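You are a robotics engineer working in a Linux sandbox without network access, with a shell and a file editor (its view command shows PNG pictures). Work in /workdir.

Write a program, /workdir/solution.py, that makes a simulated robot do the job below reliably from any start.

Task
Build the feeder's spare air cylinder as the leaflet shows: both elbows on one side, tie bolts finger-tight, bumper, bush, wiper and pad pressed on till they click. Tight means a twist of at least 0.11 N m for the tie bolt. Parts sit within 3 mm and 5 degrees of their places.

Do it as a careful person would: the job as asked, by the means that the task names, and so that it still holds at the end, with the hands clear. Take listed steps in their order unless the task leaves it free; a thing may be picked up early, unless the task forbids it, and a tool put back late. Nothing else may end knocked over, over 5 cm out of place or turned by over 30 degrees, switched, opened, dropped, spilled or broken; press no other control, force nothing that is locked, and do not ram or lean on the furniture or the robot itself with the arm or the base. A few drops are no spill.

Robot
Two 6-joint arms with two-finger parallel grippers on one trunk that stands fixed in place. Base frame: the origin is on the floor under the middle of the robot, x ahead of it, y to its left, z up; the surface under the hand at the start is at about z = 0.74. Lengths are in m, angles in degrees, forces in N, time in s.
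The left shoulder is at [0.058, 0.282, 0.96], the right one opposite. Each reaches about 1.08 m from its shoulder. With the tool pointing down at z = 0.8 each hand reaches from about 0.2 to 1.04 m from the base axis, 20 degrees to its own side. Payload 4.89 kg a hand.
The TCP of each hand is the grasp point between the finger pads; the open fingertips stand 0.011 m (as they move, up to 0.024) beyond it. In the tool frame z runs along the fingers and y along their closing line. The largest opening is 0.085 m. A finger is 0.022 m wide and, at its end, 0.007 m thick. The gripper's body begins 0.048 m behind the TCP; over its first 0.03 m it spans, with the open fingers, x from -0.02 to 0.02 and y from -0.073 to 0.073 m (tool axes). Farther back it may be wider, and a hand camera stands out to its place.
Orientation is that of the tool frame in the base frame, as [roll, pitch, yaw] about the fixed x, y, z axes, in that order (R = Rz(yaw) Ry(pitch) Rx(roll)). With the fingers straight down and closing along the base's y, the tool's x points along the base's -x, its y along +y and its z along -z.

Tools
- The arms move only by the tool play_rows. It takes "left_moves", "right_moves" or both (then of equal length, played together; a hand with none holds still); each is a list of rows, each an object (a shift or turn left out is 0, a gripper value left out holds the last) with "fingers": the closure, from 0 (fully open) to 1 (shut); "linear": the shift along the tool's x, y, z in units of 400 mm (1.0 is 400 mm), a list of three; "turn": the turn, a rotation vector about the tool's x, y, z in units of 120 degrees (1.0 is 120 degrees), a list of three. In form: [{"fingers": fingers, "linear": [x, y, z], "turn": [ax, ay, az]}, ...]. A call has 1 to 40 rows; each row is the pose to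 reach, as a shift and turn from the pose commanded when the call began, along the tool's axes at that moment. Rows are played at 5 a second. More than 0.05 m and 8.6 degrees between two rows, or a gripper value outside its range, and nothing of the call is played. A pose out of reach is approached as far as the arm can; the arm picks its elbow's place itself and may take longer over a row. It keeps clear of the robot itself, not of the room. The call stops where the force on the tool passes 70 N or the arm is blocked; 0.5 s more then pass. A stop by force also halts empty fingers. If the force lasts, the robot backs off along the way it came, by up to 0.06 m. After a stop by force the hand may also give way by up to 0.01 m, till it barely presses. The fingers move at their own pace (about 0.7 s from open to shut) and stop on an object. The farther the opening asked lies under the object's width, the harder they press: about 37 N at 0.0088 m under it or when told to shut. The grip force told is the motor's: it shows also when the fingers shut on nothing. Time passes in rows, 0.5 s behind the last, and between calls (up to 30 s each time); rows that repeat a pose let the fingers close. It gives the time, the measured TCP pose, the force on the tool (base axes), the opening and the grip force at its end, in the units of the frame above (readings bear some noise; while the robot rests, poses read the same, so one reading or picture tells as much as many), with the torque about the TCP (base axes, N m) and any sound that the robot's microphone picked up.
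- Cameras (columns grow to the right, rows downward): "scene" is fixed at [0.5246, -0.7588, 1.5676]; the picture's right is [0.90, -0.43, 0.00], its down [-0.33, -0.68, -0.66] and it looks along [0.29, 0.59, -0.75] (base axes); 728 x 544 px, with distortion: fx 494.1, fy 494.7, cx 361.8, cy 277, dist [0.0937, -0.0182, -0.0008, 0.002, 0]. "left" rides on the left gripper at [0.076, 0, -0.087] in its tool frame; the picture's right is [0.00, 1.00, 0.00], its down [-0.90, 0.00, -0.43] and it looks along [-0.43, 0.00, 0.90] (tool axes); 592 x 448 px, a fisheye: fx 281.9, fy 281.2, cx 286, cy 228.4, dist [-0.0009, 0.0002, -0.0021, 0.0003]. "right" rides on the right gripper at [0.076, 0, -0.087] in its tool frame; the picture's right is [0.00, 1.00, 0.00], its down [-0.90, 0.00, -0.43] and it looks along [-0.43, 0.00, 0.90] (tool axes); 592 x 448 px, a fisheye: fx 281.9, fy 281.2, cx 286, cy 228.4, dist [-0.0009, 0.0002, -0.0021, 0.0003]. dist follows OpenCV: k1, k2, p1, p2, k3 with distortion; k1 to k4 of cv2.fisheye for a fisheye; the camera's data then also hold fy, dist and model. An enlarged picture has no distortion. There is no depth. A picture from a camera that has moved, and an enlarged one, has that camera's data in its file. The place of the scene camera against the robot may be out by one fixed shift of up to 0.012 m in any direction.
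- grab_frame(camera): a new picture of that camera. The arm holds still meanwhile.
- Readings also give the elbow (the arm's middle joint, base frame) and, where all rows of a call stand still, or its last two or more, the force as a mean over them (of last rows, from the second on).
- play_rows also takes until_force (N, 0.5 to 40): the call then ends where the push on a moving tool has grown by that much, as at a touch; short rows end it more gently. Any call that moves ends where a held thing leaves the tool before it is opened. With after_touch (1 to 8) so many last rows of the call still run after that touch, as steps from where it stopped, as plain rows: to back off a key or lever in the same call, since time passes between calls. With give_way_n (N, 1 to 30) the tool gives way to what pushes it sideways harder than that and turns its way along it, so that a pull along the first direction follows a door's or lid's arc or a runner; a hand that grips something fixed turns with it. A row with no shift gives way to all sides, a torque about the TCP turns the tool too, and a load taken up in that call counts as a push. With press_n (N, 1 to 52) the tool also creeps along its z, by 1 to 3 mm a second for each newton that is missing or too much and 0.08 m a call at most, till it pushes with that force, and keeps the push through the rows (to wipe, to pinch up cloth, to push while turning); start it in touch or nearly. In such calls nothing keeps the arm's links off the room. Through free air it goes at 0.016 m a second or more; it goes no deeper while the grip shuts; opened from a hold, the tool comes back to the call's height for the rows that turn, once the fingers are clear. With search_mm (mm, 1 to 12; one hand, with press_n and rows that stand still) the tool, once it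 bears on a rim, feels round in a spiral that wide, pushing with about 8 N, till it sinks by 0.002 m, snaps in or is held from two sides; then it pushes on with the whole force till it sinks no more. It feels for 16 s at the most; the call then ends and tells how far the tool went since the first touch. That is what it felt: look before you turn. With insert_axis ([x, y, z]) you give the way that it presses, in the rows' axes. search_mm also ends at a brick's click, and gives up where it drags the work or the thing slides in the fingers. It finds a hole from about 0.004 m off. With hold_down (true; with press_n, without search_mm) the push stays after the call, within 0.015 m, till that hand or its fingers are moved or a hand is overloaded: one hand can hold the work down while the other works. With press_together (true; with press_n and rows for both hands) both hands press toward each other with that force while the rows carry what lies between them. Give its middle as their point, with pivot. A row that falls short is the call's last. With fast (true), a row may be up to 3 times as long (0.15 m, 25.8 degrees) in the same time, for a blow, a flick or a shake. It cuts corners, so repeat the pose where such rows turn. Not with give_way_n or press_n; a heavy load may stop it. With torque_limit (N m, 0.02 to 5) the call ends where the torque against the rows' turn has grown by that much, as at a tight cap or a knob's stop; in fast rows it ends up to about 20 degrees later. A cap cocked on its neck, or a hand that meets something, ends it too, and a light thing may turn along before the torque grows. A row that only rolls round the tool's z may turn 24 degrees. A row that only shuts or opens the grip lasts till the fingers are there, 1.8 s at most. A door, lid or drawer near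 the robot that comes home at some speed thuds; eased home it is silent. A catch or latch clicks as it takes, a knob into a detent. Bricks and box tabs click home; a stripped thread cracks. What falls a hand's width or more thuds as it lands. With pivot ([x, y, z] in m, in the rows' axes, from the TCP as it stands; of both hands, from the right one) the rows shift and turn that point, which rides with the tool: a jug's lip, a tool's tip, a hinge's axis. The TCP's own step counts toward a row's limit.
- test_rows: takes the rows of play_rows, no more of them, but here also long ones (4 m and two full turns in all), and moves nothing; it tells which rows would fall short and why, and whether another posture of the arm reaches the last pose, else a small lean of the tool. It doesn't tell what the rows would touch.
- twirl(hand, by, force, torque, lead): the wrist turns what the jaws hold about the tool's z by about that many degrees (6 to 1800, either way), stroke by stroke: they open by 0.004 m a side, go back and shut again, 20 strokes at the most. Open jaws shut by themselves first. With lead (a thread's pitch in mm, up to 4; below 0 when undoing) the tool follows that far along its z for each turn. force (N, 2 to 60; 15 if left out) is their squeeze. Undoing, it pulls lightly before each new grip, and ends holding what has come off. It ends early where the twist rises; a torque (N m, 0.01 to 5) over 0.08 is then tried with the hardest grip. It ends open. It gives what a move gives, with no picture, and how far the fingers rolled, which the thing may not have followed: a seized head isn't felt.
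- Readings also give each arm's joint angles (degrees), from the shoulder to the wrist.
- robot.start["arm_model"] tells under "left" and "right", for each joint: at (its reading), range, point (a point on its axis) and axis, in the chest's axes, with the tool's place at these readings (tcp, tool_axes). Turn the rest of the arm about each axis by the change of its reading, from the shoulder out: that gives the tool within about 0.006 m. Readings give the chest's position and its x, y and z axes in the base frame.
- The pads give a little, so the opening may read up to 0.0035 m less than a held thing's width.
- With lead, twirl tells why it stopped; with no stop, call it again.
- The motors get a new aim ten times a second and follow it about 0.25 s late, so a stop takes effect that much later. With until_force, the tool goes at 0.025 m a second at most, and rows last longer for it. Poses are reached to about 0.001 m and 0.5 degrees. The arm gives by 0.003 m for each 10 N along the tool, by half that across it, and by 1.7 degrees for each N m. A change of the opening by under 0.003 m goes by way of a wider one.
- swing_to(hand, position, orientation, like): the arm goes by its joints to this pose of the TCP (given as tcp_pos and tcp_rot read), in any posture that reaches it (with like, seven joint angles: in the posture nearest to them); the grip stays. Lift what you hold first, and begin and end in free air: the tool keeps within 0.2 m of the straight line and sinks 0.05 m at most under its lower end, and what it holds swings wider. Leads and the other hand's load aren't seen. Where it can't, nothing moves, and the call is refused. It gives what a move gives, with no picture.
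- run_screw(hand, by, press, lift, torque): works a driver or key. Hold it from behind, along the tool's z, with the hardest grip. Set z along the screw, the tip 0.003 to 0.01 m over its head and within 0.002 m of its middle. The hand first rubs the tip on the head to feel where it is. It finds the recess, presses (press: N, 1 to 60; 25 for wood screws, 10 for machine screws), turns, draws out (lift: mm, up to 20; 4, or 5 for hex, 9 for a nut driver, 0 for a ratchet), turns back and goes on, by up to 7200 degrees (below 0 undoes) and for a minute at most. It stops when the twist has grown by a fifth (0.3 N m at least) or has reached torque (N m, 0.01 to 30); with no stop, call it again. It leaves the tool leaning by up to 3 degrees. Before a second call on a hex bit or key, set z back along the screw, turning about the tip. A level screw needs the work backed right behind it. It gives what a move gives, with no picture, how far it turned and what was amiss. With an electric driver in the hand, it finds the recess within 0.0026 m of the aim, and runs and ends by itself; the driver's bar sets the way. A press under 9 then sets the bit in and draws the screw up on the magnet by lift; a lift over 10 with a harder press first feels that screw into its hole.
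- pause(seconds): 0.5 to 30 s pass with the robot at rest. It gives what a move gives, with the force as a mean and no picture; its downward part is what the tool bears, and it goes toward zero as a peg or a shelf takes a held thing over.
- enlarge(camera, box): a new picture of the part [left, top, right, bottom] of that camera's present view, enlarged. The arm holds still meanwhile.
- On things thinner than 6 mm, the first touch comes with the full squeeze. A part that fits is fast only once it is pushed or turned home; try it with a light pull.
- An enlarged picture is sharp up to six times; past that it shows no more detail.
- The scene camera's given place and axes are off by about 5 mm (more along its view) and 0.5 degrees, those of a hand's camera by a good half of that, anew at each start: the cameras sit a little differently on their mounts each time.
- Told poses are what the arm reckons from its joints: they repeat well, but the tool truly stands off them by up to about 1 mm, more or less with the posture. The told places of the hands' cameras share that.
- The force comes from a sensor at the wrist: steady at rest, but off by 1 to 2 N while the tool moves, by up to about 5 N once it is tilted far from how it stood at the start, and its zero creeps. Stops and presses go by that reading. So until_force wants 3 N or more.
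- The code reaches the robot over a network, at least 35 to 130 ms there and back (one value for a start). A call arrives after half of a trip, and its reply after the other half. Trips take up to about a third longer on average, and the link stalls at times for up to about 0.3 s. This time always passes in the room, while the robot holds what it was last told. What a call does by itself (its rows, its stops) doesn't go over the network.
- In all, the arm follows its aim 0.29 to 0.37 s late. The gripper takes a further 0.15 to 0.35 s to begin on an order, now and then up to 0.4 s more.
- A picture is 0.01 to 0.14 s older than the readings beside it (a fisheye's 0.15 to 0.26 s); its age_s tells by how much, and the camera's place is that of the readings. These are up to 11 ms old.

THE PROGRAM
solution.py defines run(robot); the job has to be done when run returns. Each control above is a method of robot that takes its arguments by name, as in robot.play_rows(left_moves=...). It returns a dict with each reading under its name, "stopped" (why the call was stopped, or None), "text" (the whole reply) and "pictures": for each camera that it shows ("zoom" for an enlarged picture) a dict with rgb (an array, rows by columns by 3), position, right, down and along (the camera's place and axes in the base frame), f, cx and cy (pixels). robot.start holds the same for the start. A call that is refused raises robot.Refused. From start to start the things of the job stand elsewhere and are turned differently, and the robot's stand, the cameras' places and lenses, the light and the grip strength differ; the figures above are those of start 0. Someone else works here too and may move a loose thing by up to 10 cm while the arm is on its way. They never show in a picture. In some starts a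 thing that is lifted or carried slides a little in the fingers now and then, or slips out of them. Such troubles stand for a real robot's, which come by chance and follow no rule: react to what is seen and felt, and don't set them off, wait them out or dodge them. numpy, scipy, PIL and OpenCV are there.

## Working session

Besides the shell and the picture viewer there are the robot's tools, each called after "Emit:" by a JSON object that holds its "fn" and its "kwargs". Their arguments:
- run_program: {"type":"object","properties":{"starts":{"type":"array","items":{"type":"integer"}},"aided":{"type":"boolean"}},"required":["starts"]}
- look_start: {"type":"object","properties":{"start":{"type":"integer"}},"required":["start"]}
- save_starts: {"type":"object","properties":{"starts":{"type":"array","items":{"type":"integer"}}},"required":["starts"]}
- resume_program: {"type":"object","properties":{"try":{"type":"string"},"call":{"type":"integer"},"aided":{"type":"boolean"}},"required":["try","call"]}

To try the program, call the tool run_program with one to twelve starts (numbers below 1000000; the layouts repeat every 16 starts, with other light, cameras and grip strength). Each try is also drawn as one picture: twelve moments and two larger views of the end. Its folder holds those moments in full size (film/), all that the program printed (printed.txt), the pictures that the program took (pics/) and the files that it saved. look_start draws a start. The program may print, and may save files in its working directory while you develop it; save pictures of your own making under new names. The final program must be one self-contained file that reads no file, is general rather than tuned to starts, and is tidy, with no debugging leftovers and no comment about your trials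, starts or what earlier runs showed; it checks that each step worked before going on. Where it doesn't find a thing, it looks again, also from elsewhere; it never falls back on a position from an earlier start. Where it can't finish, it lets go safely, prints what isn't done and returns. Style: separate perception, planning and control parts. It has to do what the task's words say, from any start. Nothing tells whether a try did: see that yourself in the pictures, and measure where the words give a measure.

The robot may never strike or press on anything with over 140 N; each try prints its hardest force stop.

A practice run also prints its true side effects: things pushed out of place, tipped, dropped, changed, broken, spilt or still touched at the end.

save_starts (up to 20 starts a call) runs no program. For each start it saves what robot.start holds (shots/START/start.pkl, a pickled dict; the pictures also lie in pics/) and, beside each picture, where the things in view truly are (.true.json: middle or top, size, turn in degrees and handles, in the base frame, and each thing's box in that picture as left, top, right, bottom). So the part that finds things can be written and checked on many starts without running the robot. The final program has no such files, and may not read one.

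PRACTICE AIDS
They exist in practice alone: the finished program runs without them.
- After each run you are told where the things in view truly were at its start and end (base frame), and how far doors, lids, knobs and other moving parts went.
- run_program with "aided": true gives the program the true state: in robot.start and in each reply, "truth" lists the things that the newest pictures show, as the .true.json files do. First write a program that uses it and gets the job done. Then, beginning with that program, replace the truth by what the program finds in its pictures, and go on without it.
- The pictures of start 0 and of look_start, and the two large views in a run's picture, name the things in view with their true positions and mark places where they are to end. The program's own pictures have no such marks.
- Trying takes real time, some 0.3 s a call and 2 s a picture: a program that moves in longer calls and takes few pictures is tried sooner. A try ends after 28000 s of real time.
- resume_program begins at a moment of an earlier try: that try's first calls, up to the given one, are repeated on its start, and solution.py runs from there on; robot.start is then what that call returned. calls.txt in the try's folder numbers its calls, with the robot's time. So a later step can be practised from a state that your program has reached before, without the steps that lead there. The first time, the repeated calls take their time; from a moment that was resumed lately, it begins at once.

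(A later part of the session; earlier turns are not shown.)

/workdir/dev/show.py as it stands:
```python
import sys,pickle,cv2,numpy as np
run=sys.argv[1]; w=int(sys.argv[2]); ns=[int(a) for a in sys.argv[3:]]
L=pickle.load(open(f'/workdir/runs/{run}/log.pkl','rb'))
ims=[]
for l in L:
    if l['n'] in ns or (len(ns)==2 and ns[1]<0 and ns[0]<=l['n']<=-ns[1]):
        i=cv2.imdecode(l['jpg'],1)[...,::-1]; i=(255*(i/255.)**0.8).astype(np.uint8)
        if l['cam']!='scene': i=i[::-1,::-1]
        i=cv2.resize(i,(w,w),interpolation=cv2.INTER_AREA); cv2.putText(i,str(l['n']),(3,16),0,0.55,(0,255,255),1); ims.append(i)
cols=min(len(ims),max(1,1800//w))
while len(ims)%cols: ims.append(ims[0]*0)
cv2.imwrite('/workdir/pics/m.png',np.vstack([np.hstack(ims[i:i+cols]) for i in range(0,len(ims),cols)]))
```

Emit:
{"fn": "resume_program", "kwargs": {"try": "007_start11", "call": 28, "aided": true}}

```text
start 11: the program ran to its end; ended at 332 s after 165 calls; force stops 0; side effects: none; picture: runs/021_start11/film.png
truly, at the start (base frame, m): green seal middle [0.635, 0.371, 0.76], turned -94.0 degrees; black cushion middle [0.488, -0.026, 0.746], turned -112.0 degrees; piston rod middle [0.748, -0.037, 0.833], turned -94.0 degrees; brown sensing ring middle [0.629, 0.291, 0.762], turned -94.0 degrees; white stop tube middle [0.513, 0.293, 0.751], turned -148.0 degrees; barrel middle [0.505, -0.117, 0.795], turned -73.0 degrees; front cap middle [0.689, -0.415, 0.761], turned 16.0 degrees; orange bumper middle [0.623, 0.221, 0.762], turned -94.0 degrees; flanged bush middle [0.603, -0.228, 0.754], turned 31.0 degrees; blue wiper middle [0.619, 0.161, 0.762], turned -94.0 degrees; red pusher pad middle [0.45, -0.281, 0.751], turned 6.0 degrees;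 tie bolt middle [0.712, -0.192, 0.831], turned -56.0 degrees; tie bolt middle [0.737, -0.23, 0.831], turned -56.0 degrees; tie bolt middle [0.762, -0.267, 0.831], turned -56.0 degrees; tie bolt middle [0.787, -0.304, 0.831], turned -56.0 degrees; peg board middle [0.627, 0.271, 0.751], turned -94.0 degrees
truly, at the end (base frame, m): green seal middle [0.625, -0.041, 0.782], turned -169.0 degrees; black cushion middle [0.625, -0.04, 0.793], turned -22.0 degrees; piston rod middle [0.625, -0.04, 0.883], turned -94.0 degrees; brown sensing ring middle [0.625, -0.04, 0.819], turned -107.0 degrees; white stop tube middle [0.624, -0.04, 0.842], turned -179.0 degrees; barrel middle [0.625, -0.04, 0.84], turned -42.0 degrees; front cap middle [0.611, -0.041, 0.91], turned -90.0 degrees; orange bumper middle [0.625, -0.04, 0.827], turned -90.0 degrees; flanged bush middle [0.603, -0.228, 0.754], turned 31.0 degrees; blue wiper middle [0.62, 0.161, 0.762], turned -94.0 degrees; red pusher pad middle [0.45, -0.281, 0.751], turned 6.0 degrees; tie bolt middle [0.712, -0.192, 0.831], turned -56.0 degrees; tie bolt middle [0.737, -0.23, 0.831], turned -56.0 degrees; tie bolt middle [0.762, -0.267, 0.831], turned -56.0 degrees; tie bolt middle [0.787, -0.304, 0.831], turned -56.0 degrees; bolt holder middle [0.747, -0.248, 0.765], turned -56.0 degrees
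vel d=[0.45 0.49 0.  ] r=[-0. -0. -0.] 0.68 39
[143]  rod top free d=[ 0.88 -0.27 -0.04] r=[0. 0. 0.] 0.96 55
[143]  rod top d=[ 0.79 -0.22 -0.  ] r=[0. 0. 0.] 0.96 55 [('piston rod', [0.625, -0.041, 0.883], [0.79, 0.977], 0)]
[145]  down True d=[ 0.11 -0.31  0.03] r=[ 0.07 -0.1   0.08] [-0.5 -1.2  0.9] 0
[146]  pressed d=[ 0.35 -0.44 -0.43] r=[ 0.14 -0.4   0.15] [-0.5 -0.9 12.2] 0
[150]  placed d=[-0.06  0.02 -1.57] r=[-0. -0.  0.] 0.78 53 [('piston rod', [0.625, -0.04, 0.883], [0.79, 0.977], 0), ('white stop tube', [0.624, -0.04, 0.842], [0.831, 0.853], 0)]
[150] PLAN barrel left [-45.  45.   0.] [-14.91  45.     0.  ] 0.0 0.21 0.3
[154]  seen d=[-0.06  0.48  0.  ] r=[ 0.    0.   -0.47] 0.89 213 [('barrel', [0.505, -0.117, 0.795], [0.74, 0.85], 0)]
[157]  gripped 0.0564 [-1.5 -0.7 -0.2] True
[161]  in hand, free d=[0.28 0.04 0.23] r=[-0.41 -0.07 -0.  ] 0.97 175 0.0564 [('barrel', [0.626, -0.04, 1.04], [0.985, 1.095], 0)]
[161]  in hand, level d=[0.1  0.25 0.  ] r=[-0.05  0.2  -0.  ] 0.94 171
[163]  rod top free d=[ 0.09  0.37 -0.  ] r=[-0.  0. -0.] 0.98 47
[163]  rod top d=[ 0.09  0.37 -0.  ] r=[-0.  0. -0.] 0.98 47 [('piston rod', [0.625, -0.04, 0.883], [0.79, 0.977], 0)]
[166]  down True d=[ 0.12 -0.12  0.04] r=[-0.09 -0.19  0.18] [-0.8 -0.9 -0.3] 0
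[167]  pressed d=[ 0.19 -0.06 -0.05] r=[-0.06 -0.36  0.22] [-3.8  0.9 11.1] 0
[171]  placed d=[-0.57  0.14 -0.11] r=[-0. -0. -0.] 0.99 222 [('piston rod', [0.625, -0.04, 0.883], [0.79, 0.977], 0), ('barrel', [0.625, -0.04, 0.84], [0.785, 0.895], 0)]
[171] PLAN front cap right [106.  45.   0.] [ 0.09 45.    0.  ] 0.73 0.33 0.0
[176]  seen d=[ 0.05 -0.09  0.  ] r=[-0.   -0.   -0.32] 0.63 156 [('front cap', [0.689, -0.415, 0.761], [0.74, 0.782], 0)]
[179]  gripped 0.066 [-1.2  0.6  0.3] True
[183]  in hand, free d=[-0.57 -0.32  0.45] r=[ 0.28 -0.17 -0.86] 0.61 131 0.066 [('front cap', [0.611, -0.04, 1.005], [0.984, 1.026], 0)]
[183]  in hand, level d=[-0.6  -0.51  0.  ] r=[-0.    0.   -1.11] 0.56 123
[185]  rod top free d=[ 2.66 -0.28 -0.  ] r=[0. 0. 0.] 0.97 37
[185]  rod top d=[ 2.66 -0.28 -0.  ] r=[0. 0. 0.] 0.97 37 [('piston rod', [0.625, -0.04, 0.883], [0.79, 0.977], 0)]
[187]  down True d=[ 0.41 -0.33  2.12] r=[-0.07 -0.1  -0.18] [ 0.3 -1.8 -0.5] 0
[188]  pressed d=[ 0.36 -0.33  2.03] r=[-0.07 -0.2  -0.18] [-0.5 -2.3  9.9] 0
[192]  placed d=[-0.21 -0.46  1.94] r=[ 0.   -0.    0.01] 0.89 216 [('piston rod', [0.625, -0.04, 0.883], [0.79, 0.977], 0), ('front cap', [0.611, -0.041, 0.91], [0.889, 0.931], 0)]
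```

```bash
cd /workdir; head -52 runs/021_start11/printed.txt | cut -c1-220; grep -i "click\|thud\|leant\|heard\|sound" runs/021_start11/trace.txt | cut -c1-400; ls runs/021_start11; python3 dev/show.py 021_start11 225 28 -200
```

```text
[34] PLAN green seal left [45. -0. -3.] [-29.91  -0.     7.  ] 0.03 0.04 15.4
[38]  seen d=[-0.87 -0.51  1.34] r=[-0.43  0.05  0.04] 0.92 112 [('green seal', [0.63, 0.375, 0.761], [0.751, 0.771], 10)]
[42]  gripped 0.0068 [-0.3  0.   0.2] True
[46]  in hand, free d=[-0.12  0.29  0.29] r=[0.39 0.17 0.01] 0.98 91 0.0068 [('green seal', [0.625, -0.041, 0.801], [0.798, 0.804], 1)]
[46]  in hand, level d=[0.04 0.39 0.  ] r=[0.66 0.18 0.01] 0.99 90
[48]  down True d=[ 0.09  0.51 11.22] r=[ 0.03 -0.08  0.11] [ 0.2 -0.2  1.7] 0
[52]  placed d=[-0.44  0.18  0.43] r=[-0. -0. -0.] 0.92 97 [('green seal', [0.625, -0.041, 0.782], [0.78, 0.785], 0), ('piston rod', [0.748, -0.037, 0.833], [0.74, 0.927], 0)]
[52] PLAN black cushion left [-120.   -0.    0.] [-29.91  -0.     0.  ] 0.57 0.05 0.2
[56]  seen d=[ 0.6  -0.36  0.  ] r=[-0.    0.   -0.03] 0.92 83 [('black cushion', [0.488, -0.026, 0.746], [0.74, 0.752], 0)]
[59]  gripped 0.0316 [0.1 0.  0.4] True
[63]  in hand, free d=[0.55 0.08 1.04] r=[ 0.17 -0.08  0.  ] 1.0 60 0.0316 [('black cushion', [0.625, -0.039, 0.805], [0.799, 0.811], 0)]
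[63]  in hand, level d=[ 0.1  -0.62  0.  ] r=[-0.  0. -0.] 0.87 52
[65]  down True d=[0.34 0.04 0.21] r=[0.19 0.12 0.31] [0.3 0.1 0.8] 0
[66]  pressed d=[0.27 0.01 0.01] r=[-0.09  0.05  0.31] [-3.1  2.1 13.1] 0
[70]  placed d=[0.13 0.79 0.2 ] r=[-0.  0.  0.] 0.91 71 [('black cushion', [0.625, -0.04, 0.793], [0.787, 0.799], 0), ('piston rod', [0.748, -0.037, 0.833], [0.74, 0.927], 0)]
[70] PLAN piston rod left [-30.  25.   0.] [-29.91  25.     0.  ] 0.0 0.0 0.1
[74]  seen d=[-0.22  0.01  0.  ] r=[-0.    0.    0.01] 0.91 240 [('piston rod', [0.748, -0.037, 0.833], [0.74, 0.927], 0)]
[77]  gripped 0.0156 [-0.8 -0.2 -0.2] True
[81]  in hand, free d=[ 0.29 -0.11  0.29] r=[0.09 0.36 0.  ] 0.89 206 0.0156 [('piston rod', [0.625, -0.04, 0.901], [0.807, 0.994], 0)]
[81]  in hand, level d=[ 0.32 -0.13  0.  ] r=[0.2  0.55 0.  ] 0.88 204
[83]  down False d=[ 0.35 -0.33 -0.15] r=[-0.15 -0.06 -0.19] [-0.5 -0.7  3.8] 0
[87]  placed d=[-0.17 -0.07 -0.06] r=[-0.  0.  0.] 0.86 227 [('piston rod', [0.625, -0.04, 0.883], [0.79, 0.977], 0)]
[87] PLAN brown sensing ring left [-30.  45.  -0.] [-44.91  45.     0.  ] 0.03 0.59 0.3
[91]  seen d=[-0.52  0.6   0.  ] r=[-0.   -0.   -0.02] 0.9 91 [('brown sensing ring', [0.628, 0.291, 0.762], [0.758, 0.766], 0)]
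[94]  gripped 0.0428 [-1.1 -0.8 -0.8] True
[98]  in hand, free d=[-0.14  0.84  0.49] r=[-0.03 -0.02 -0.  ] 0.96 68 0.0428 [('brown sensing ring', [0.626, -0.04, 0.989], [0.985, 0.994], 0)]
[98]  in hand, level d=[ 1.47 -0.1   0.  ] r=[-0. -0. -0.] 0.44 30
[100]  rod top free d=[ 0.77 -0.23 -0.46] r=[-0.  0.  0.] 0.98 55
[100]  rod top d=[-0.36  0.83 -0.  ] r=[ 0. -0.  0.] 0.91 51 [('piston rod', [0.625, -0.04, 0.883], [0.79, 0.977], 0)]
[102]  down True d=[-0.1   0.03 -0.17] r=[-0.05 -0.09  0.11] [-1.3 -0.7  0.8] 0
[103]  pressed d=[-0.07  0.05 -0.31] r=[-0.19 -0.47  0.08] [-2.6 -0.1 11.5] 0
[107]  placed d=[ 0.07  0.5  -0.23] r=[-0. -0. -0.] 0.95 80 [('piston rod', [0.625, -0.04, 0.883], [0.79, 0.977], 0), ('brown sensing ring', [0.625, -0.04, 0.819], [0.815, 0.823], 0)]
[107] PLAN orange bumper left [ 0. 45.  0.] [ 0.09 45.    0.  ] 0.06 0.71 0.3
[111]  seen d=[1.   0.72 0.  ] r=[-0.   -0.   -0.02] 0.99 86 [('orange bumper', [0.624, 0.221, 0.762], [0.758, 0.766], 0)]
[114]  gripped 0.0392 [-0.7 -1.2 -0.6] True
[118]  in hand, free d=[-0.78  0.61  1.07] r=[ 1.79 -0.25 -0.  ] 0.95 57 0.0392 [('orange bumper', [0.625, -0.04, 0.99], [0.985, 0.995], 2)]
[118]  in hand, level d=[ 2.75 -0.49  0.  ] r=[ 0. -0.  0.] 0.53 31
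[120]  rod top free d=[0.39 0.43 0.04] r=[-0.  0.  0.] 0.96 53
[120]  rod top d=[0.53 0.43 0.  ] r=[-0.  0. -0.] 0.98 54 [('piston rod', [0.625, -0.04, 0.883], [0.79, 0.977], 0)]
[122]  down True d=[ 0.35 -0.63  0.83] r=[ 0.07 -0.1  -0.12] [-0.6 -1.1  0.4] 0
[123]  pressed d=[ 0.71 -0.58  0.58] r=[-0.07 -0.5  -0.06] [-0.8  0.  11.7] 0
[124]  pressed 20 d=[ 0.93 -0.57  0.53] r=[-0.07 -0.8   0.04] [-1.6  0.5 18.7] 0
[125]  pressed 30 d=[ 1.03 -0.45  0.4 ] r=[-0.35 -1.3   0.25] [ 0.1  0.6 30.2] 0
[126]  pressed 40 d=[ 1.03 -0.45  0.28] r=[-0.35 -1.8   0.25] [-0.7  1.  40.1] 0
[130]  placed d=[-0.44 -0.14  1.15] r=[-0. -0. -0.] 0.96 73 [('piston rod', [0.625, -0.041, 0.883], [0.79, 0.977], 0), ('orange bumper', [0.625, -0.041, 0.829], [0.825, 0.833], 0)]
[130] PLAN white stop tube left [ 0. 45.  0.] [-29.91  45.     0.  ] 0.61 1.12 1.0
[134]  seen d=[0.1  0.71 0.  ] r=[-0.   -0.   -0.03] 0.81 81 [('white stop tube', [0.513, 0.293, 0.751], [0.74, 0.762], 0)]
[137]  gripped 0.026 [-0.8 -1.  -0.6] True
[141]  in hand, free d=[0.17 0.84 0.22] r=[ 0.3  -0.94  0.  ] 0.77 44 0.026 [('white stop tube', [0.623, -0.039, 0.998], [0.985, 1.01], 4)]
[141]  in hand, level d=[0.45 0.49 0.  ] r=[-0. -0. -0.] 0.68 39
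[143]  rod top free d=[ 0.88 -0.27 -0.04] r=[0. 0. 0.] 0.96 55
[143]  rod top d=[ 0.79 -0.22 -0.  ] r=[0. 0. 0.] 0.96 55 [('piston rod', [0.625, -0.041, 0.883], [0.79, 0.977], 0)]
122 play_rows {'until_force': 8} l n=33 t=202.2 [0.6174, -0.041, 0.847] [179.8, 44.8, 179.9] F[-0.6, -1.1, 0.4] T[0.13, -0.07, 0.08] o=0.0388 g=30.1 heard: snap | stopped in row 33 (left hand): the force on the tool changed by as much as was asked; the commanded pose now lies on the row's line, as far along as the tool got
127 play_rows {} l n=1 t=212.2 [0.6175, -0.0408, 0.8461] [-179.7, 46.5, -179.3] F[-0.8, -0.9, -1.0] T[0.18, -0.11, 0.08] o=0.0476 g=0.0 heard: pop
145 play_rows {'until_force': 8} l n=31 t=245.2 [0.6176, -0.0366, 0.8593] [179.5, 45.0, 150.1] F[-0.5, -1.2, 0.9] T[0.15, -0.07, 0.13] o=0.026 g=30.2 heard: snap | stopped in row 31 (left hand): the force on the tool changed by as much as was asked; the commanded pose now lies on the row's line, as far along as the tool got
calls.txt
film
film.png
log.pkl
pics
printed.txt
solution.py
state107.pkl
state130.pkl
state150.pkl
state171.pkl
state192.pkl
state29.pkl
state52.pkl
state70.pkl
state87.pkl
trace.txt
```

View /workdir/pics/m.png

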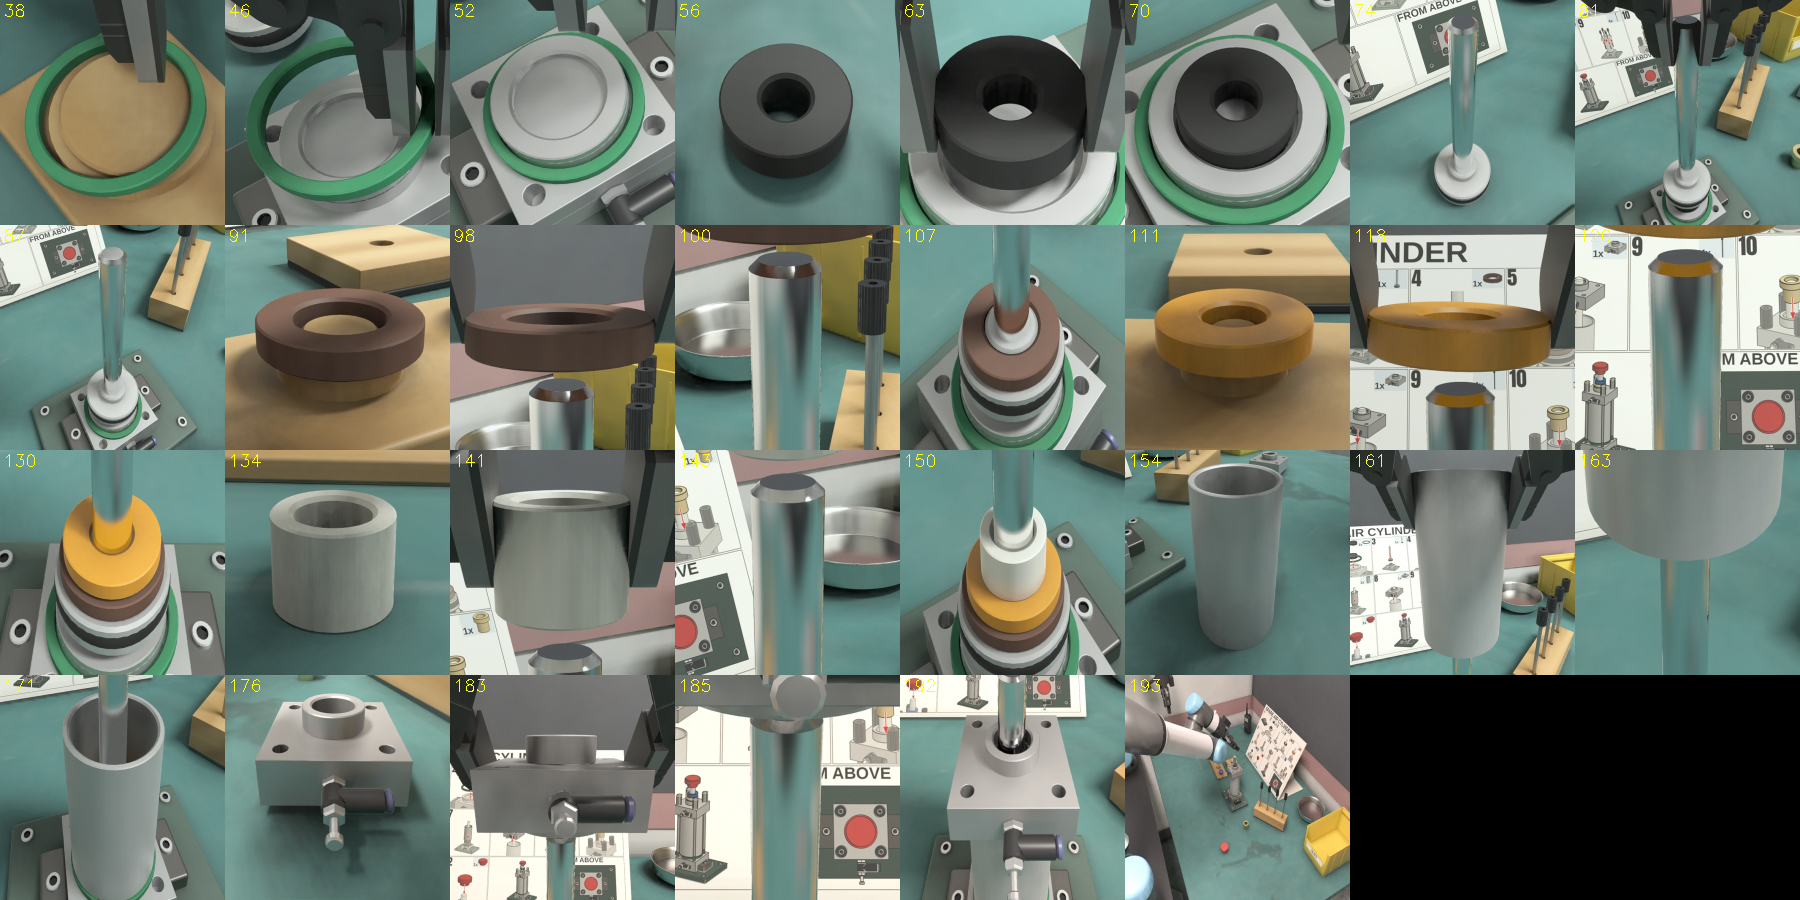

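```bash
cd /workdir; ls; ls dev runs; wc -l dev/*.py; cat dev/mk.sh dev/tr.sh
```

```text
__pycache__
dev
pics
runs
shots
solution.py
start0
dev:
a_model.py
b_shape.py
base.py
cam.py
crop.py
d2_eyes.py
d_fit.py
dbg.py
e1.py
e2.py
e3.py
e_plan.py
f_ctrl.py
g.py
j1.py
lay.py
m1.py
m2.py
mk.sh
mont.py
rec.py
show.py
t1.py
t2.py
tr.sh

runs:
002_start0
003_start0
004_start0
005_start11
006_start11
007_start11
008_start11
009_start11
010_start11
011_start11
011_start27
011_start43
011_start59
012_start0
012_start11
013_start0
013_start11
014_start0
014_start11
015_start0
015_start11
015_start27
016_start11
017_start11
018_start11
019_start0
019_start11
020_start0
020_start11
021_start11
   91 dev/a_model.py
  176 dev/b_shape.py
   52 dev/base.py
   19 dev/cam.py
    9 dev/crop.py
   47 dev/d2_eyes.py
  182 dev/d_fit.py
   34 dev/dbg.py
   15 dev/e1.py
   27 dev/e2.py
   31 dev/e3.py
  254 dev/e_plan.py
  106 dev/f_ctrl.py
   12 dev/g.py
  146 dev/j1.py
   15 dev/lay.py
    5 dev/m1.py
   52 dev/m2.py
    7 dev/mont.py
   33 dev/rec.py
   12 dev/show.py
   29 dev/t1.py
   23 dev/t2.py
 1377 total
#!/bin/bash
# mk.sh state|- files...
cd /workdir/dev; st=$1; shift
cat a_model.py b_shape.py d_fit.py d2_eyes.py e_plan.py f_ctrl.py rec.py "$@" > ../solution.py
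if [ "$st" = - ]; then echo "STATE=None" >> ../solution.py; else echo "STATE='$(base64 -w0 ../runs/$st)'" >> ../solution.py; fi
python3 -m py_compile ../solution.py
#!/bin/bash
# tr.sh run from to
awk -v a=$2 -v b=$3 '/^[0-9]/{n=$1} n>=a && n<=b' /workdir/runs/$1*/trace.txt | grep -v '^[0-9]* pause\|^[0-9]* enlarge' | sed -e 's/play_rows //; s/{} //; s/the force on the tool changed by as much as was asked/FORCE/; s/; the commanded pose now lies on the row.s line, as far along as the tool got//; s/; the commanded pose is now the measured one/ (sync)/; s/ (left hand)//; s/ (right hand)//; s/until_force/uf/' | cut -c1-${4:-400}
```

```bash
cd /workdir/dev; cat a_model.py b_shape.py
```

```text
"""Builds the spare air cylinder on its fixture, step by step as the leaflet shows.

Parts: geometry (shapes of things and of the robot), perception, planning, control, job.
Lengths are in metres and angles in degrees unless a name or a table says otherwise.
"""
from dataclasses import dataclass, replace

import cv2
import numpy as np
from scipy import ndimage
from scipy.spatial.transform import Rotation

# ======================================================================================
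# Geometry
# ======================================================================================

MM = 0.001
UP = np.array([0.0, 0.0, 1.0])
TOOL_DOWN = np.diag([-1.0, 1.0, -1.0])
HANDS = ("left", "right")
FULL_OPENING = 0.085
CAMERA_PLACE = np.array([0.076, 0.0, -0.087])
CAMERA_LOOK = np.array([-0.43, 0.0, 0.903])


def unit(v):
    return v / (np.linalg.norm(v, axis=-1, keepdims=True) + 1e-12)


def about_z(angle):
    c, s = np.cos(np.radians(angle)), np.sin(np.radians(angle))
    return np.array([[c, -s, 0.0], [s, c, 0.0], [0.0, 0.0, 1.0]])


def angle_between(a, b):
    return float(np.degrees(np.arccos(np.clip(unit(a) @ unit(b), -1, 1))))


def wrapped(angle, period=360.0):
    return (angle + period / 2) % period - period / 2


@dataclass(frozen=True)
class Frame:
    """A place and an orientation."""
    p: np.ndarray
    R: np.ndarray

    def __matmul__(self, other):
        return Frame(self.p + self.R @ other.p, self.R @ other.R)

    def inverse(self):
        return Frame(-self.R.T @ self.p, self.R.T)

    def to_world(self, points):
        return points @ self.R.T + self.p

    def to_local(self, points):
        return (points - self.p) @ self.R

    def shifted(self, shift):
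        return Frame(self.p + shift, self.R)

    def nudged(self, step):
        """Shifted by step[:3] and turned by step[3:] (radians), along its own axes."""
        return self @ Frame(np.asarray(step[:3]), Rotation.from_rotvec(step[3:]).as_matrix())

    @property
    def axis(self):
        return self.R[:, 2]

    @property
    def lean(self):
        return angle_between(self.axis, UP)

    @property
    def heading(self):
        return float(np.degrees(np.arctan2(self.R[1, 0], self.R[0, 0])))


def upright(place, heading=0.0):
    return Frame(np.array(place, float), about_z(heading))


def tool_turn(yaw, tilt, roll=0.0):
    """Fingers down, then tilted to point towards the heading yaw, with the camera underneath."""
    return Rotation.from_euler("ZYX", [yaw, -tilt, roll], degrees=True).as_matrix() @ TOOL_DOWN


def tool_angles(R):
    return Rotation.from_matrix(R @ TOOL_DOWN).as_euler("ZYX", degrees=True) * [1, -1, 1]


def in_boxes(points, boxes):
    inside = np.zeros(points.shape[:-1], bool)
    for box in boxes:
        inside |= ((points > box[:, 0]) & (points < box[:, 1])).all(-1)
    return inside


def box_surface(box, spacing):
    ticks = [np.linspace(low, high, int((high - low) / spacing) + 2) for low, high in box]
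    grid = np.stack(np.meshgrid(*ticks), -1).reshape(-1, 3)
    return grid[~in_boxes(grid, [box + np.array([1e-6, -1e-6])])]


class Shape:
    """A thing as a turned profile (r, z; anticlockwise) and boxes, given in mm.

    Its origin is the middle of its foot. The first box is an end cap's square body; holes
    (x, y, z, r) are circles on faces that look up.
    """

    def __init__(self, profile, boxes=(), holes=()):
        self.profile = np.array(profile, float) * MM
        self.boxes = np.array(boxes, float).reshape(-1, 3, 2) * MM
        self.radius, self.height = self.profile.max(0)
        self.section = np.zeros((int(self.height / 1e-4) + 3, int(self.radius / 1e-4) + 3), np.uint8)
        cv2.fillPoly(self.section, [np.round(self.profile / 1e-4).astype(np.int32)], 1)
        self.section = cv2.erode(self.section, np.ones((3, 3), np.uint8))
        sides = list(zip(self.profile, np.roll(self.profile, -1, axis=0)))
        self.walls = [(a[0], a[1], b[1]) for a, b in sides if a[0] == b[0] and b[1] - a[1] > 2 * MM]
        edges = list(self._rims()) + list(self._box_edges()) + list(self._holes(holes))
        self.edges = [np.vstack(column) for column in zip(*edges)]
        skin = [self._circle(r, z, int(r / (0.6 * MM)) + 1)[0] for a, b in sides
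                for r, z in np.linspace(a, b, int(np.linalg.norm(b - a) / (5 * MM)) + 1, endpoint=False)
                if np.linalg.norm(b - a) > 1.5 * MM]
        self.skin = np.vstack(skin + [box_surface(box, 6 * MM) for box in self.boxes])
        self.span = np.hypot(self.skin[:, 0], self.skin[:, 1]).max()

    @staticmethod
    def _circle(r, z, count):
        a = np.linspace(0, 2 * np.pi, count, endpoint=False)
        outward = np.c_[np.cos(a), np.sin(a), 0 * a]
        return r * outward + z * UP, outward

    def _rims(self):
        """Edges as (points, tangents, normals of the face on one side, normals of the other)."""
        normals = unit(np.roll(self.profile, -1, axis=0) - self.profile)[:, ::-1] * [1, -1]
        for (r, z), before, after in zip(self.profile, np.roll(normals, 1, axis=0), normals):
            if r > 0:
                points, out = self._circle(r, z, int(14 + 2 * r / MM))
                yield points, np.cross(UP, out), before[0] * out + before[1] * UP, after[0] * out + after[1] * UP

    def _holes(self, holes):
        for x, y, z, r in np.array(holes, float).reshape(-1, 4) * MM:
            points, out = self._circle(r, z, 24)
            yield points + [x, y, 0], np.cross(UP, out), 0 * out + UP, 0 * out - UP

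    def _box_edges(self):
        for (_, half), _, (low, high) in self.boxes[:1]:
            for side in range(4):
                out, along, _ = about_z(90 * side).T
                run = np.linspace(-0.94, 0.94, 24)[:, None] * half * along
                rise = np.linspace(low + 2 * MM, high - 2 * MM, 8)[:, None] * UP
                for points, *directions in ((half * out + run + high * UP, along, out, UP),
                                            (half * out + run + low * UP, along, out, -UP),
                                            (half * (out + along) + rise, UP, out, along)):
                    yield (points, *(0 * points + d for d in directions))

    def contains(self, points):
        r = np.round(np.hypot(points[..., 0], points[..., 1]) / 1e-4).astype(int)
        z = np.round(points[..., 2] / 1e-4).astype(int)
        rows, columns = self.section.shape
        inside = (z >= 0) & (self.section[np.clip(z, 0, rows - 1), np.minimum(r, columns - 1)] > 0)
        return inside | in_boxes(points, self.boxes)

    def outline(self, eye):
        """Points and tangents of the edges that face eye, and which of them are contours."""
        points, tangents, first, second = self.edges
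        facing = [((eye - points) * normals).sum(1) > 0 for normals in (first, second)]
        shown = facing[0] | facing[1]
        found = [(points[shown], tangents[shown], (facing[0] ^ facing[1])[shown])]
        away, bearing = np.hypot(eye[0], eye[1]), np.arctan2(eye[1], eye[0])
        for r, low, high in self.walls:
            if away > 1.5 * r:
                z = np.linspace(low + 0.5 * MM, high - 0.5 * MM, int(np.clip((high - low) / MM, 4, 70)))
                for a in (bearing - np.arccos(r / away), bearing + np.arccos(r / away)):
                    line = np.c_[r * np.cos(a) + 0 * z, r * np.sin(a) + 0 * z, z]
                    found.append((line, 0 * line + UP, np.ones(len(z), bool)))
        return [np.concatenate(column) for column in zip(*found)]


def ring_shape(inner, outer, height, lead=1.0, edge=0.4):
    return Shape([(inner + lead, 0), (outer - edge, 0), (outer, edge), (outer, height - edge),
                  (outer - edge, height), (inner + lead, height), (inner, height - lead), (inner, lead)])


BOLT_PLACES = [(24, 24), (24, -24), (-24, 24), (-24, -24)]

FIXTURE = Shape(
    [(0, 40), (24.6, 40), (24.6, 49), (23.6, 50), (17.5, 50), (16.5, 49), (16.5, 47), (0, 47)],
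    boxes=[(-33, 33, -33, 33, 12, 40), (-55, 55, -76, 76, 0, 12), (-18, 18, -49, 49, 12, 26),
           (-62, -33, -6, 6, 21, 33), (-47, -37, -26, 0, 22, 32)],
    holes=[(x, y, 40, 4.0) for x, y in BOLT_PLACES])


@dataclass(frozen=True, eq=False)
class Part:
    """A part of the cylinder. Heights are in mm: seat over the bench, the others over its foot."""
    name: str
    shape: Shape
    colour: str
    face: tuple        # inner radius, outer radius and height of the face that shows from above
    width: float       # across the place where it is gripped
    grip: float        # height of the fingers' lowest point
    tilts: tuple       # tilts of the hand that keep it clear of the rod, best first
    seat: float        # height of its foot when fitted
    mouths: tuple      # heights over the seat at which it enters a close fit, highest first
    clicks: bool = False


ANY_TILT, SLANTED = (0, 15, 25, 35), (45, 41, 49)

CUSHION = Part("black cushion", ring_shape(6, 16, 12), "black", (7, 16, 12), 32, 4, ANY_TILT, 47, (3,))
SEAL = Part("green seal", ring_shape(25.1, 29.5, 5, 0.8), "green", (25.1, 29.5, 5), 6.8, 0, (7, -7), 40, (10,))
ROD = Part("piston rod", Shape(
    [(0, 0), (4.6, 0), (5.6, 1), (5.6, 9), (23.5, 9), (24.5, 10), (24.5, 13.8), (24.5, 20.4), (24.5, 24), (23.5, 25),
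     (12, 25), (12, 32), (11, 33), (8, 33), (8, 185), (6, 187), (0, 187)]),
    "grey", (13, 24.5, 25), 16, 158, (25, 15, 35, 0, 45), 50, (9,))
RING = Part("brown sensing ring", ring_shape(12.5, 22, 8), "brown", (13, 22, 8), 44, -1, SLANTED, 75, (162, 8))
BUMPER = Part("orange bumper", ring_shape(8.4, 20, 8), "orange", (9, 20, 8), 40, -1, SLANTED, 83, (154,), True)
TUBE = Part("white stop tube", ring_shape(8.5, 13.5, 22), "white", (9, 13.5, 22), 27, 3, SLANTED, 91, (146,))
BARREL = Part("barrel", ring_shape(25, 28.5, 110, 1.2), "grey", (25, 28.5, 110), 57, 76, SLANTED, 45, (192, 30, 5))
CAP = Part("front cap", Shape(
    [(12.4, 0), (23.6, 0), (24.6, 1), (24.6, 8), (16, 9), (16, 30), (16, 41.6), (15.6, 42), (12.4, 42), (11.4, 41),
     (11.4, 1)],
    boxes=[(-33, 33, -33, 33, 8, 30), (-62, -33, -6, 6, 13, 25), (-47, -37, -26, 0, 14, 24)],
    holes=[(x, y, 30, 3.8) for x, y in BOLT_PLACES]),
    "grey", (12, 16, 42), 66, 9, (45, 41, 49, 37), 147, (90, 8))
BOLTS = [Part(f"tie bolt {k + 1}", Shape(
    [(0, 0), (2.4, 0), (3, 0.6), (3, 144), (7.5, 144), (7.5, 170), (2.7, 170), (2.7, 166), (0, 166)]),
    "black", (0, 7.5, 170), 15, 153, (15, 25, 0, 35, 45), 33, (144, 7)) for k in range(4)]
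BUSH = Part("flanged bush", Shape(
    [(9.3, 0), (10.4, 0), (11, 0.6), (11, 22), (14.8, 22), (14.8, 28.5), (14.3, 29), (9.3, 29), (8.4, 28), (8.4, 1)]),
    "brass", (9, 14.8, 29), 29.6, 22.5, ANY_TILT, 167, (70, 22), True)
WIPER = Part("blue wiper", ring_shape(8.3, 14.5, 8), "blue", (9, 14.5, 8), 29, 1, ANY_TILT, 196, (41,), True)
PAD = Part("red pusher pad", Shape(
    [(9.4, 0), (13, 0), (13, 10.5), (20, 10.5), (20, 20), (18, 22), (0, 22), (0, 10), (8.4, 10), (8.4, 1)]),
    "red", (0, 20, 21), 40, 9, ANY_TILT, 227, (10,), True)

LEAFLET_ORDER = [SEAL, CUSHION, ROD, RING, BUMPER, TUBE, BARREL, CAP, *BOLTS, BUSH, WIPER, PAD]
ON_PEGS = (SEAL, RING, BUMPER, WIPER)
PEG_HEIGHT, HOLDER_FLOOR, HOLDER_HEIGHT = 0.018, 0.006, 0.05


def fingertip(opening):
    """How far the fingertips stand beyond the TCP."""
    return np.sqrt(0.0572 ** 2 - (opening / 2 - 0.0055) ** 2) - 0.0329


class Gripper:
    """The fingers and their links at one opening, as boxes in the tool frame."""

    def __init__(self, opening, margin=0.0):
        w, tip = opening / 2, fingertip(opening)
        finger = np.array([[(-0.011, 0.011), (w, w + 0.0075), (tip - 0.038, tip)],
                           [(-0.011, 0.011), (w + 0.007, w + 0.014), (tip - 0.042, tip - 0.006)],
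                           [(-0.0195, 0.0195), (w, w + 0.032), (tip - 0.058, tip - 0.039)],
                           [(-0.0195, 0.0195), (0.5 * w + 0.005, 0.061 + 0.3 * w), (-0.055, tip - 0.058)],
                           [(-0.0195, 0.0195), (-0.001, 0.065 + 0.2 * w), (-0.1, -0.048)]])
        other = finger.copy()
        other[:, 1] = -finger[:, 1, ::-1]
        self.boxes = np.vstack([finger, other]) + np.array([-margin, margin])

    def contains(self, points):
        return in_boxes(points, self.boxes)
```

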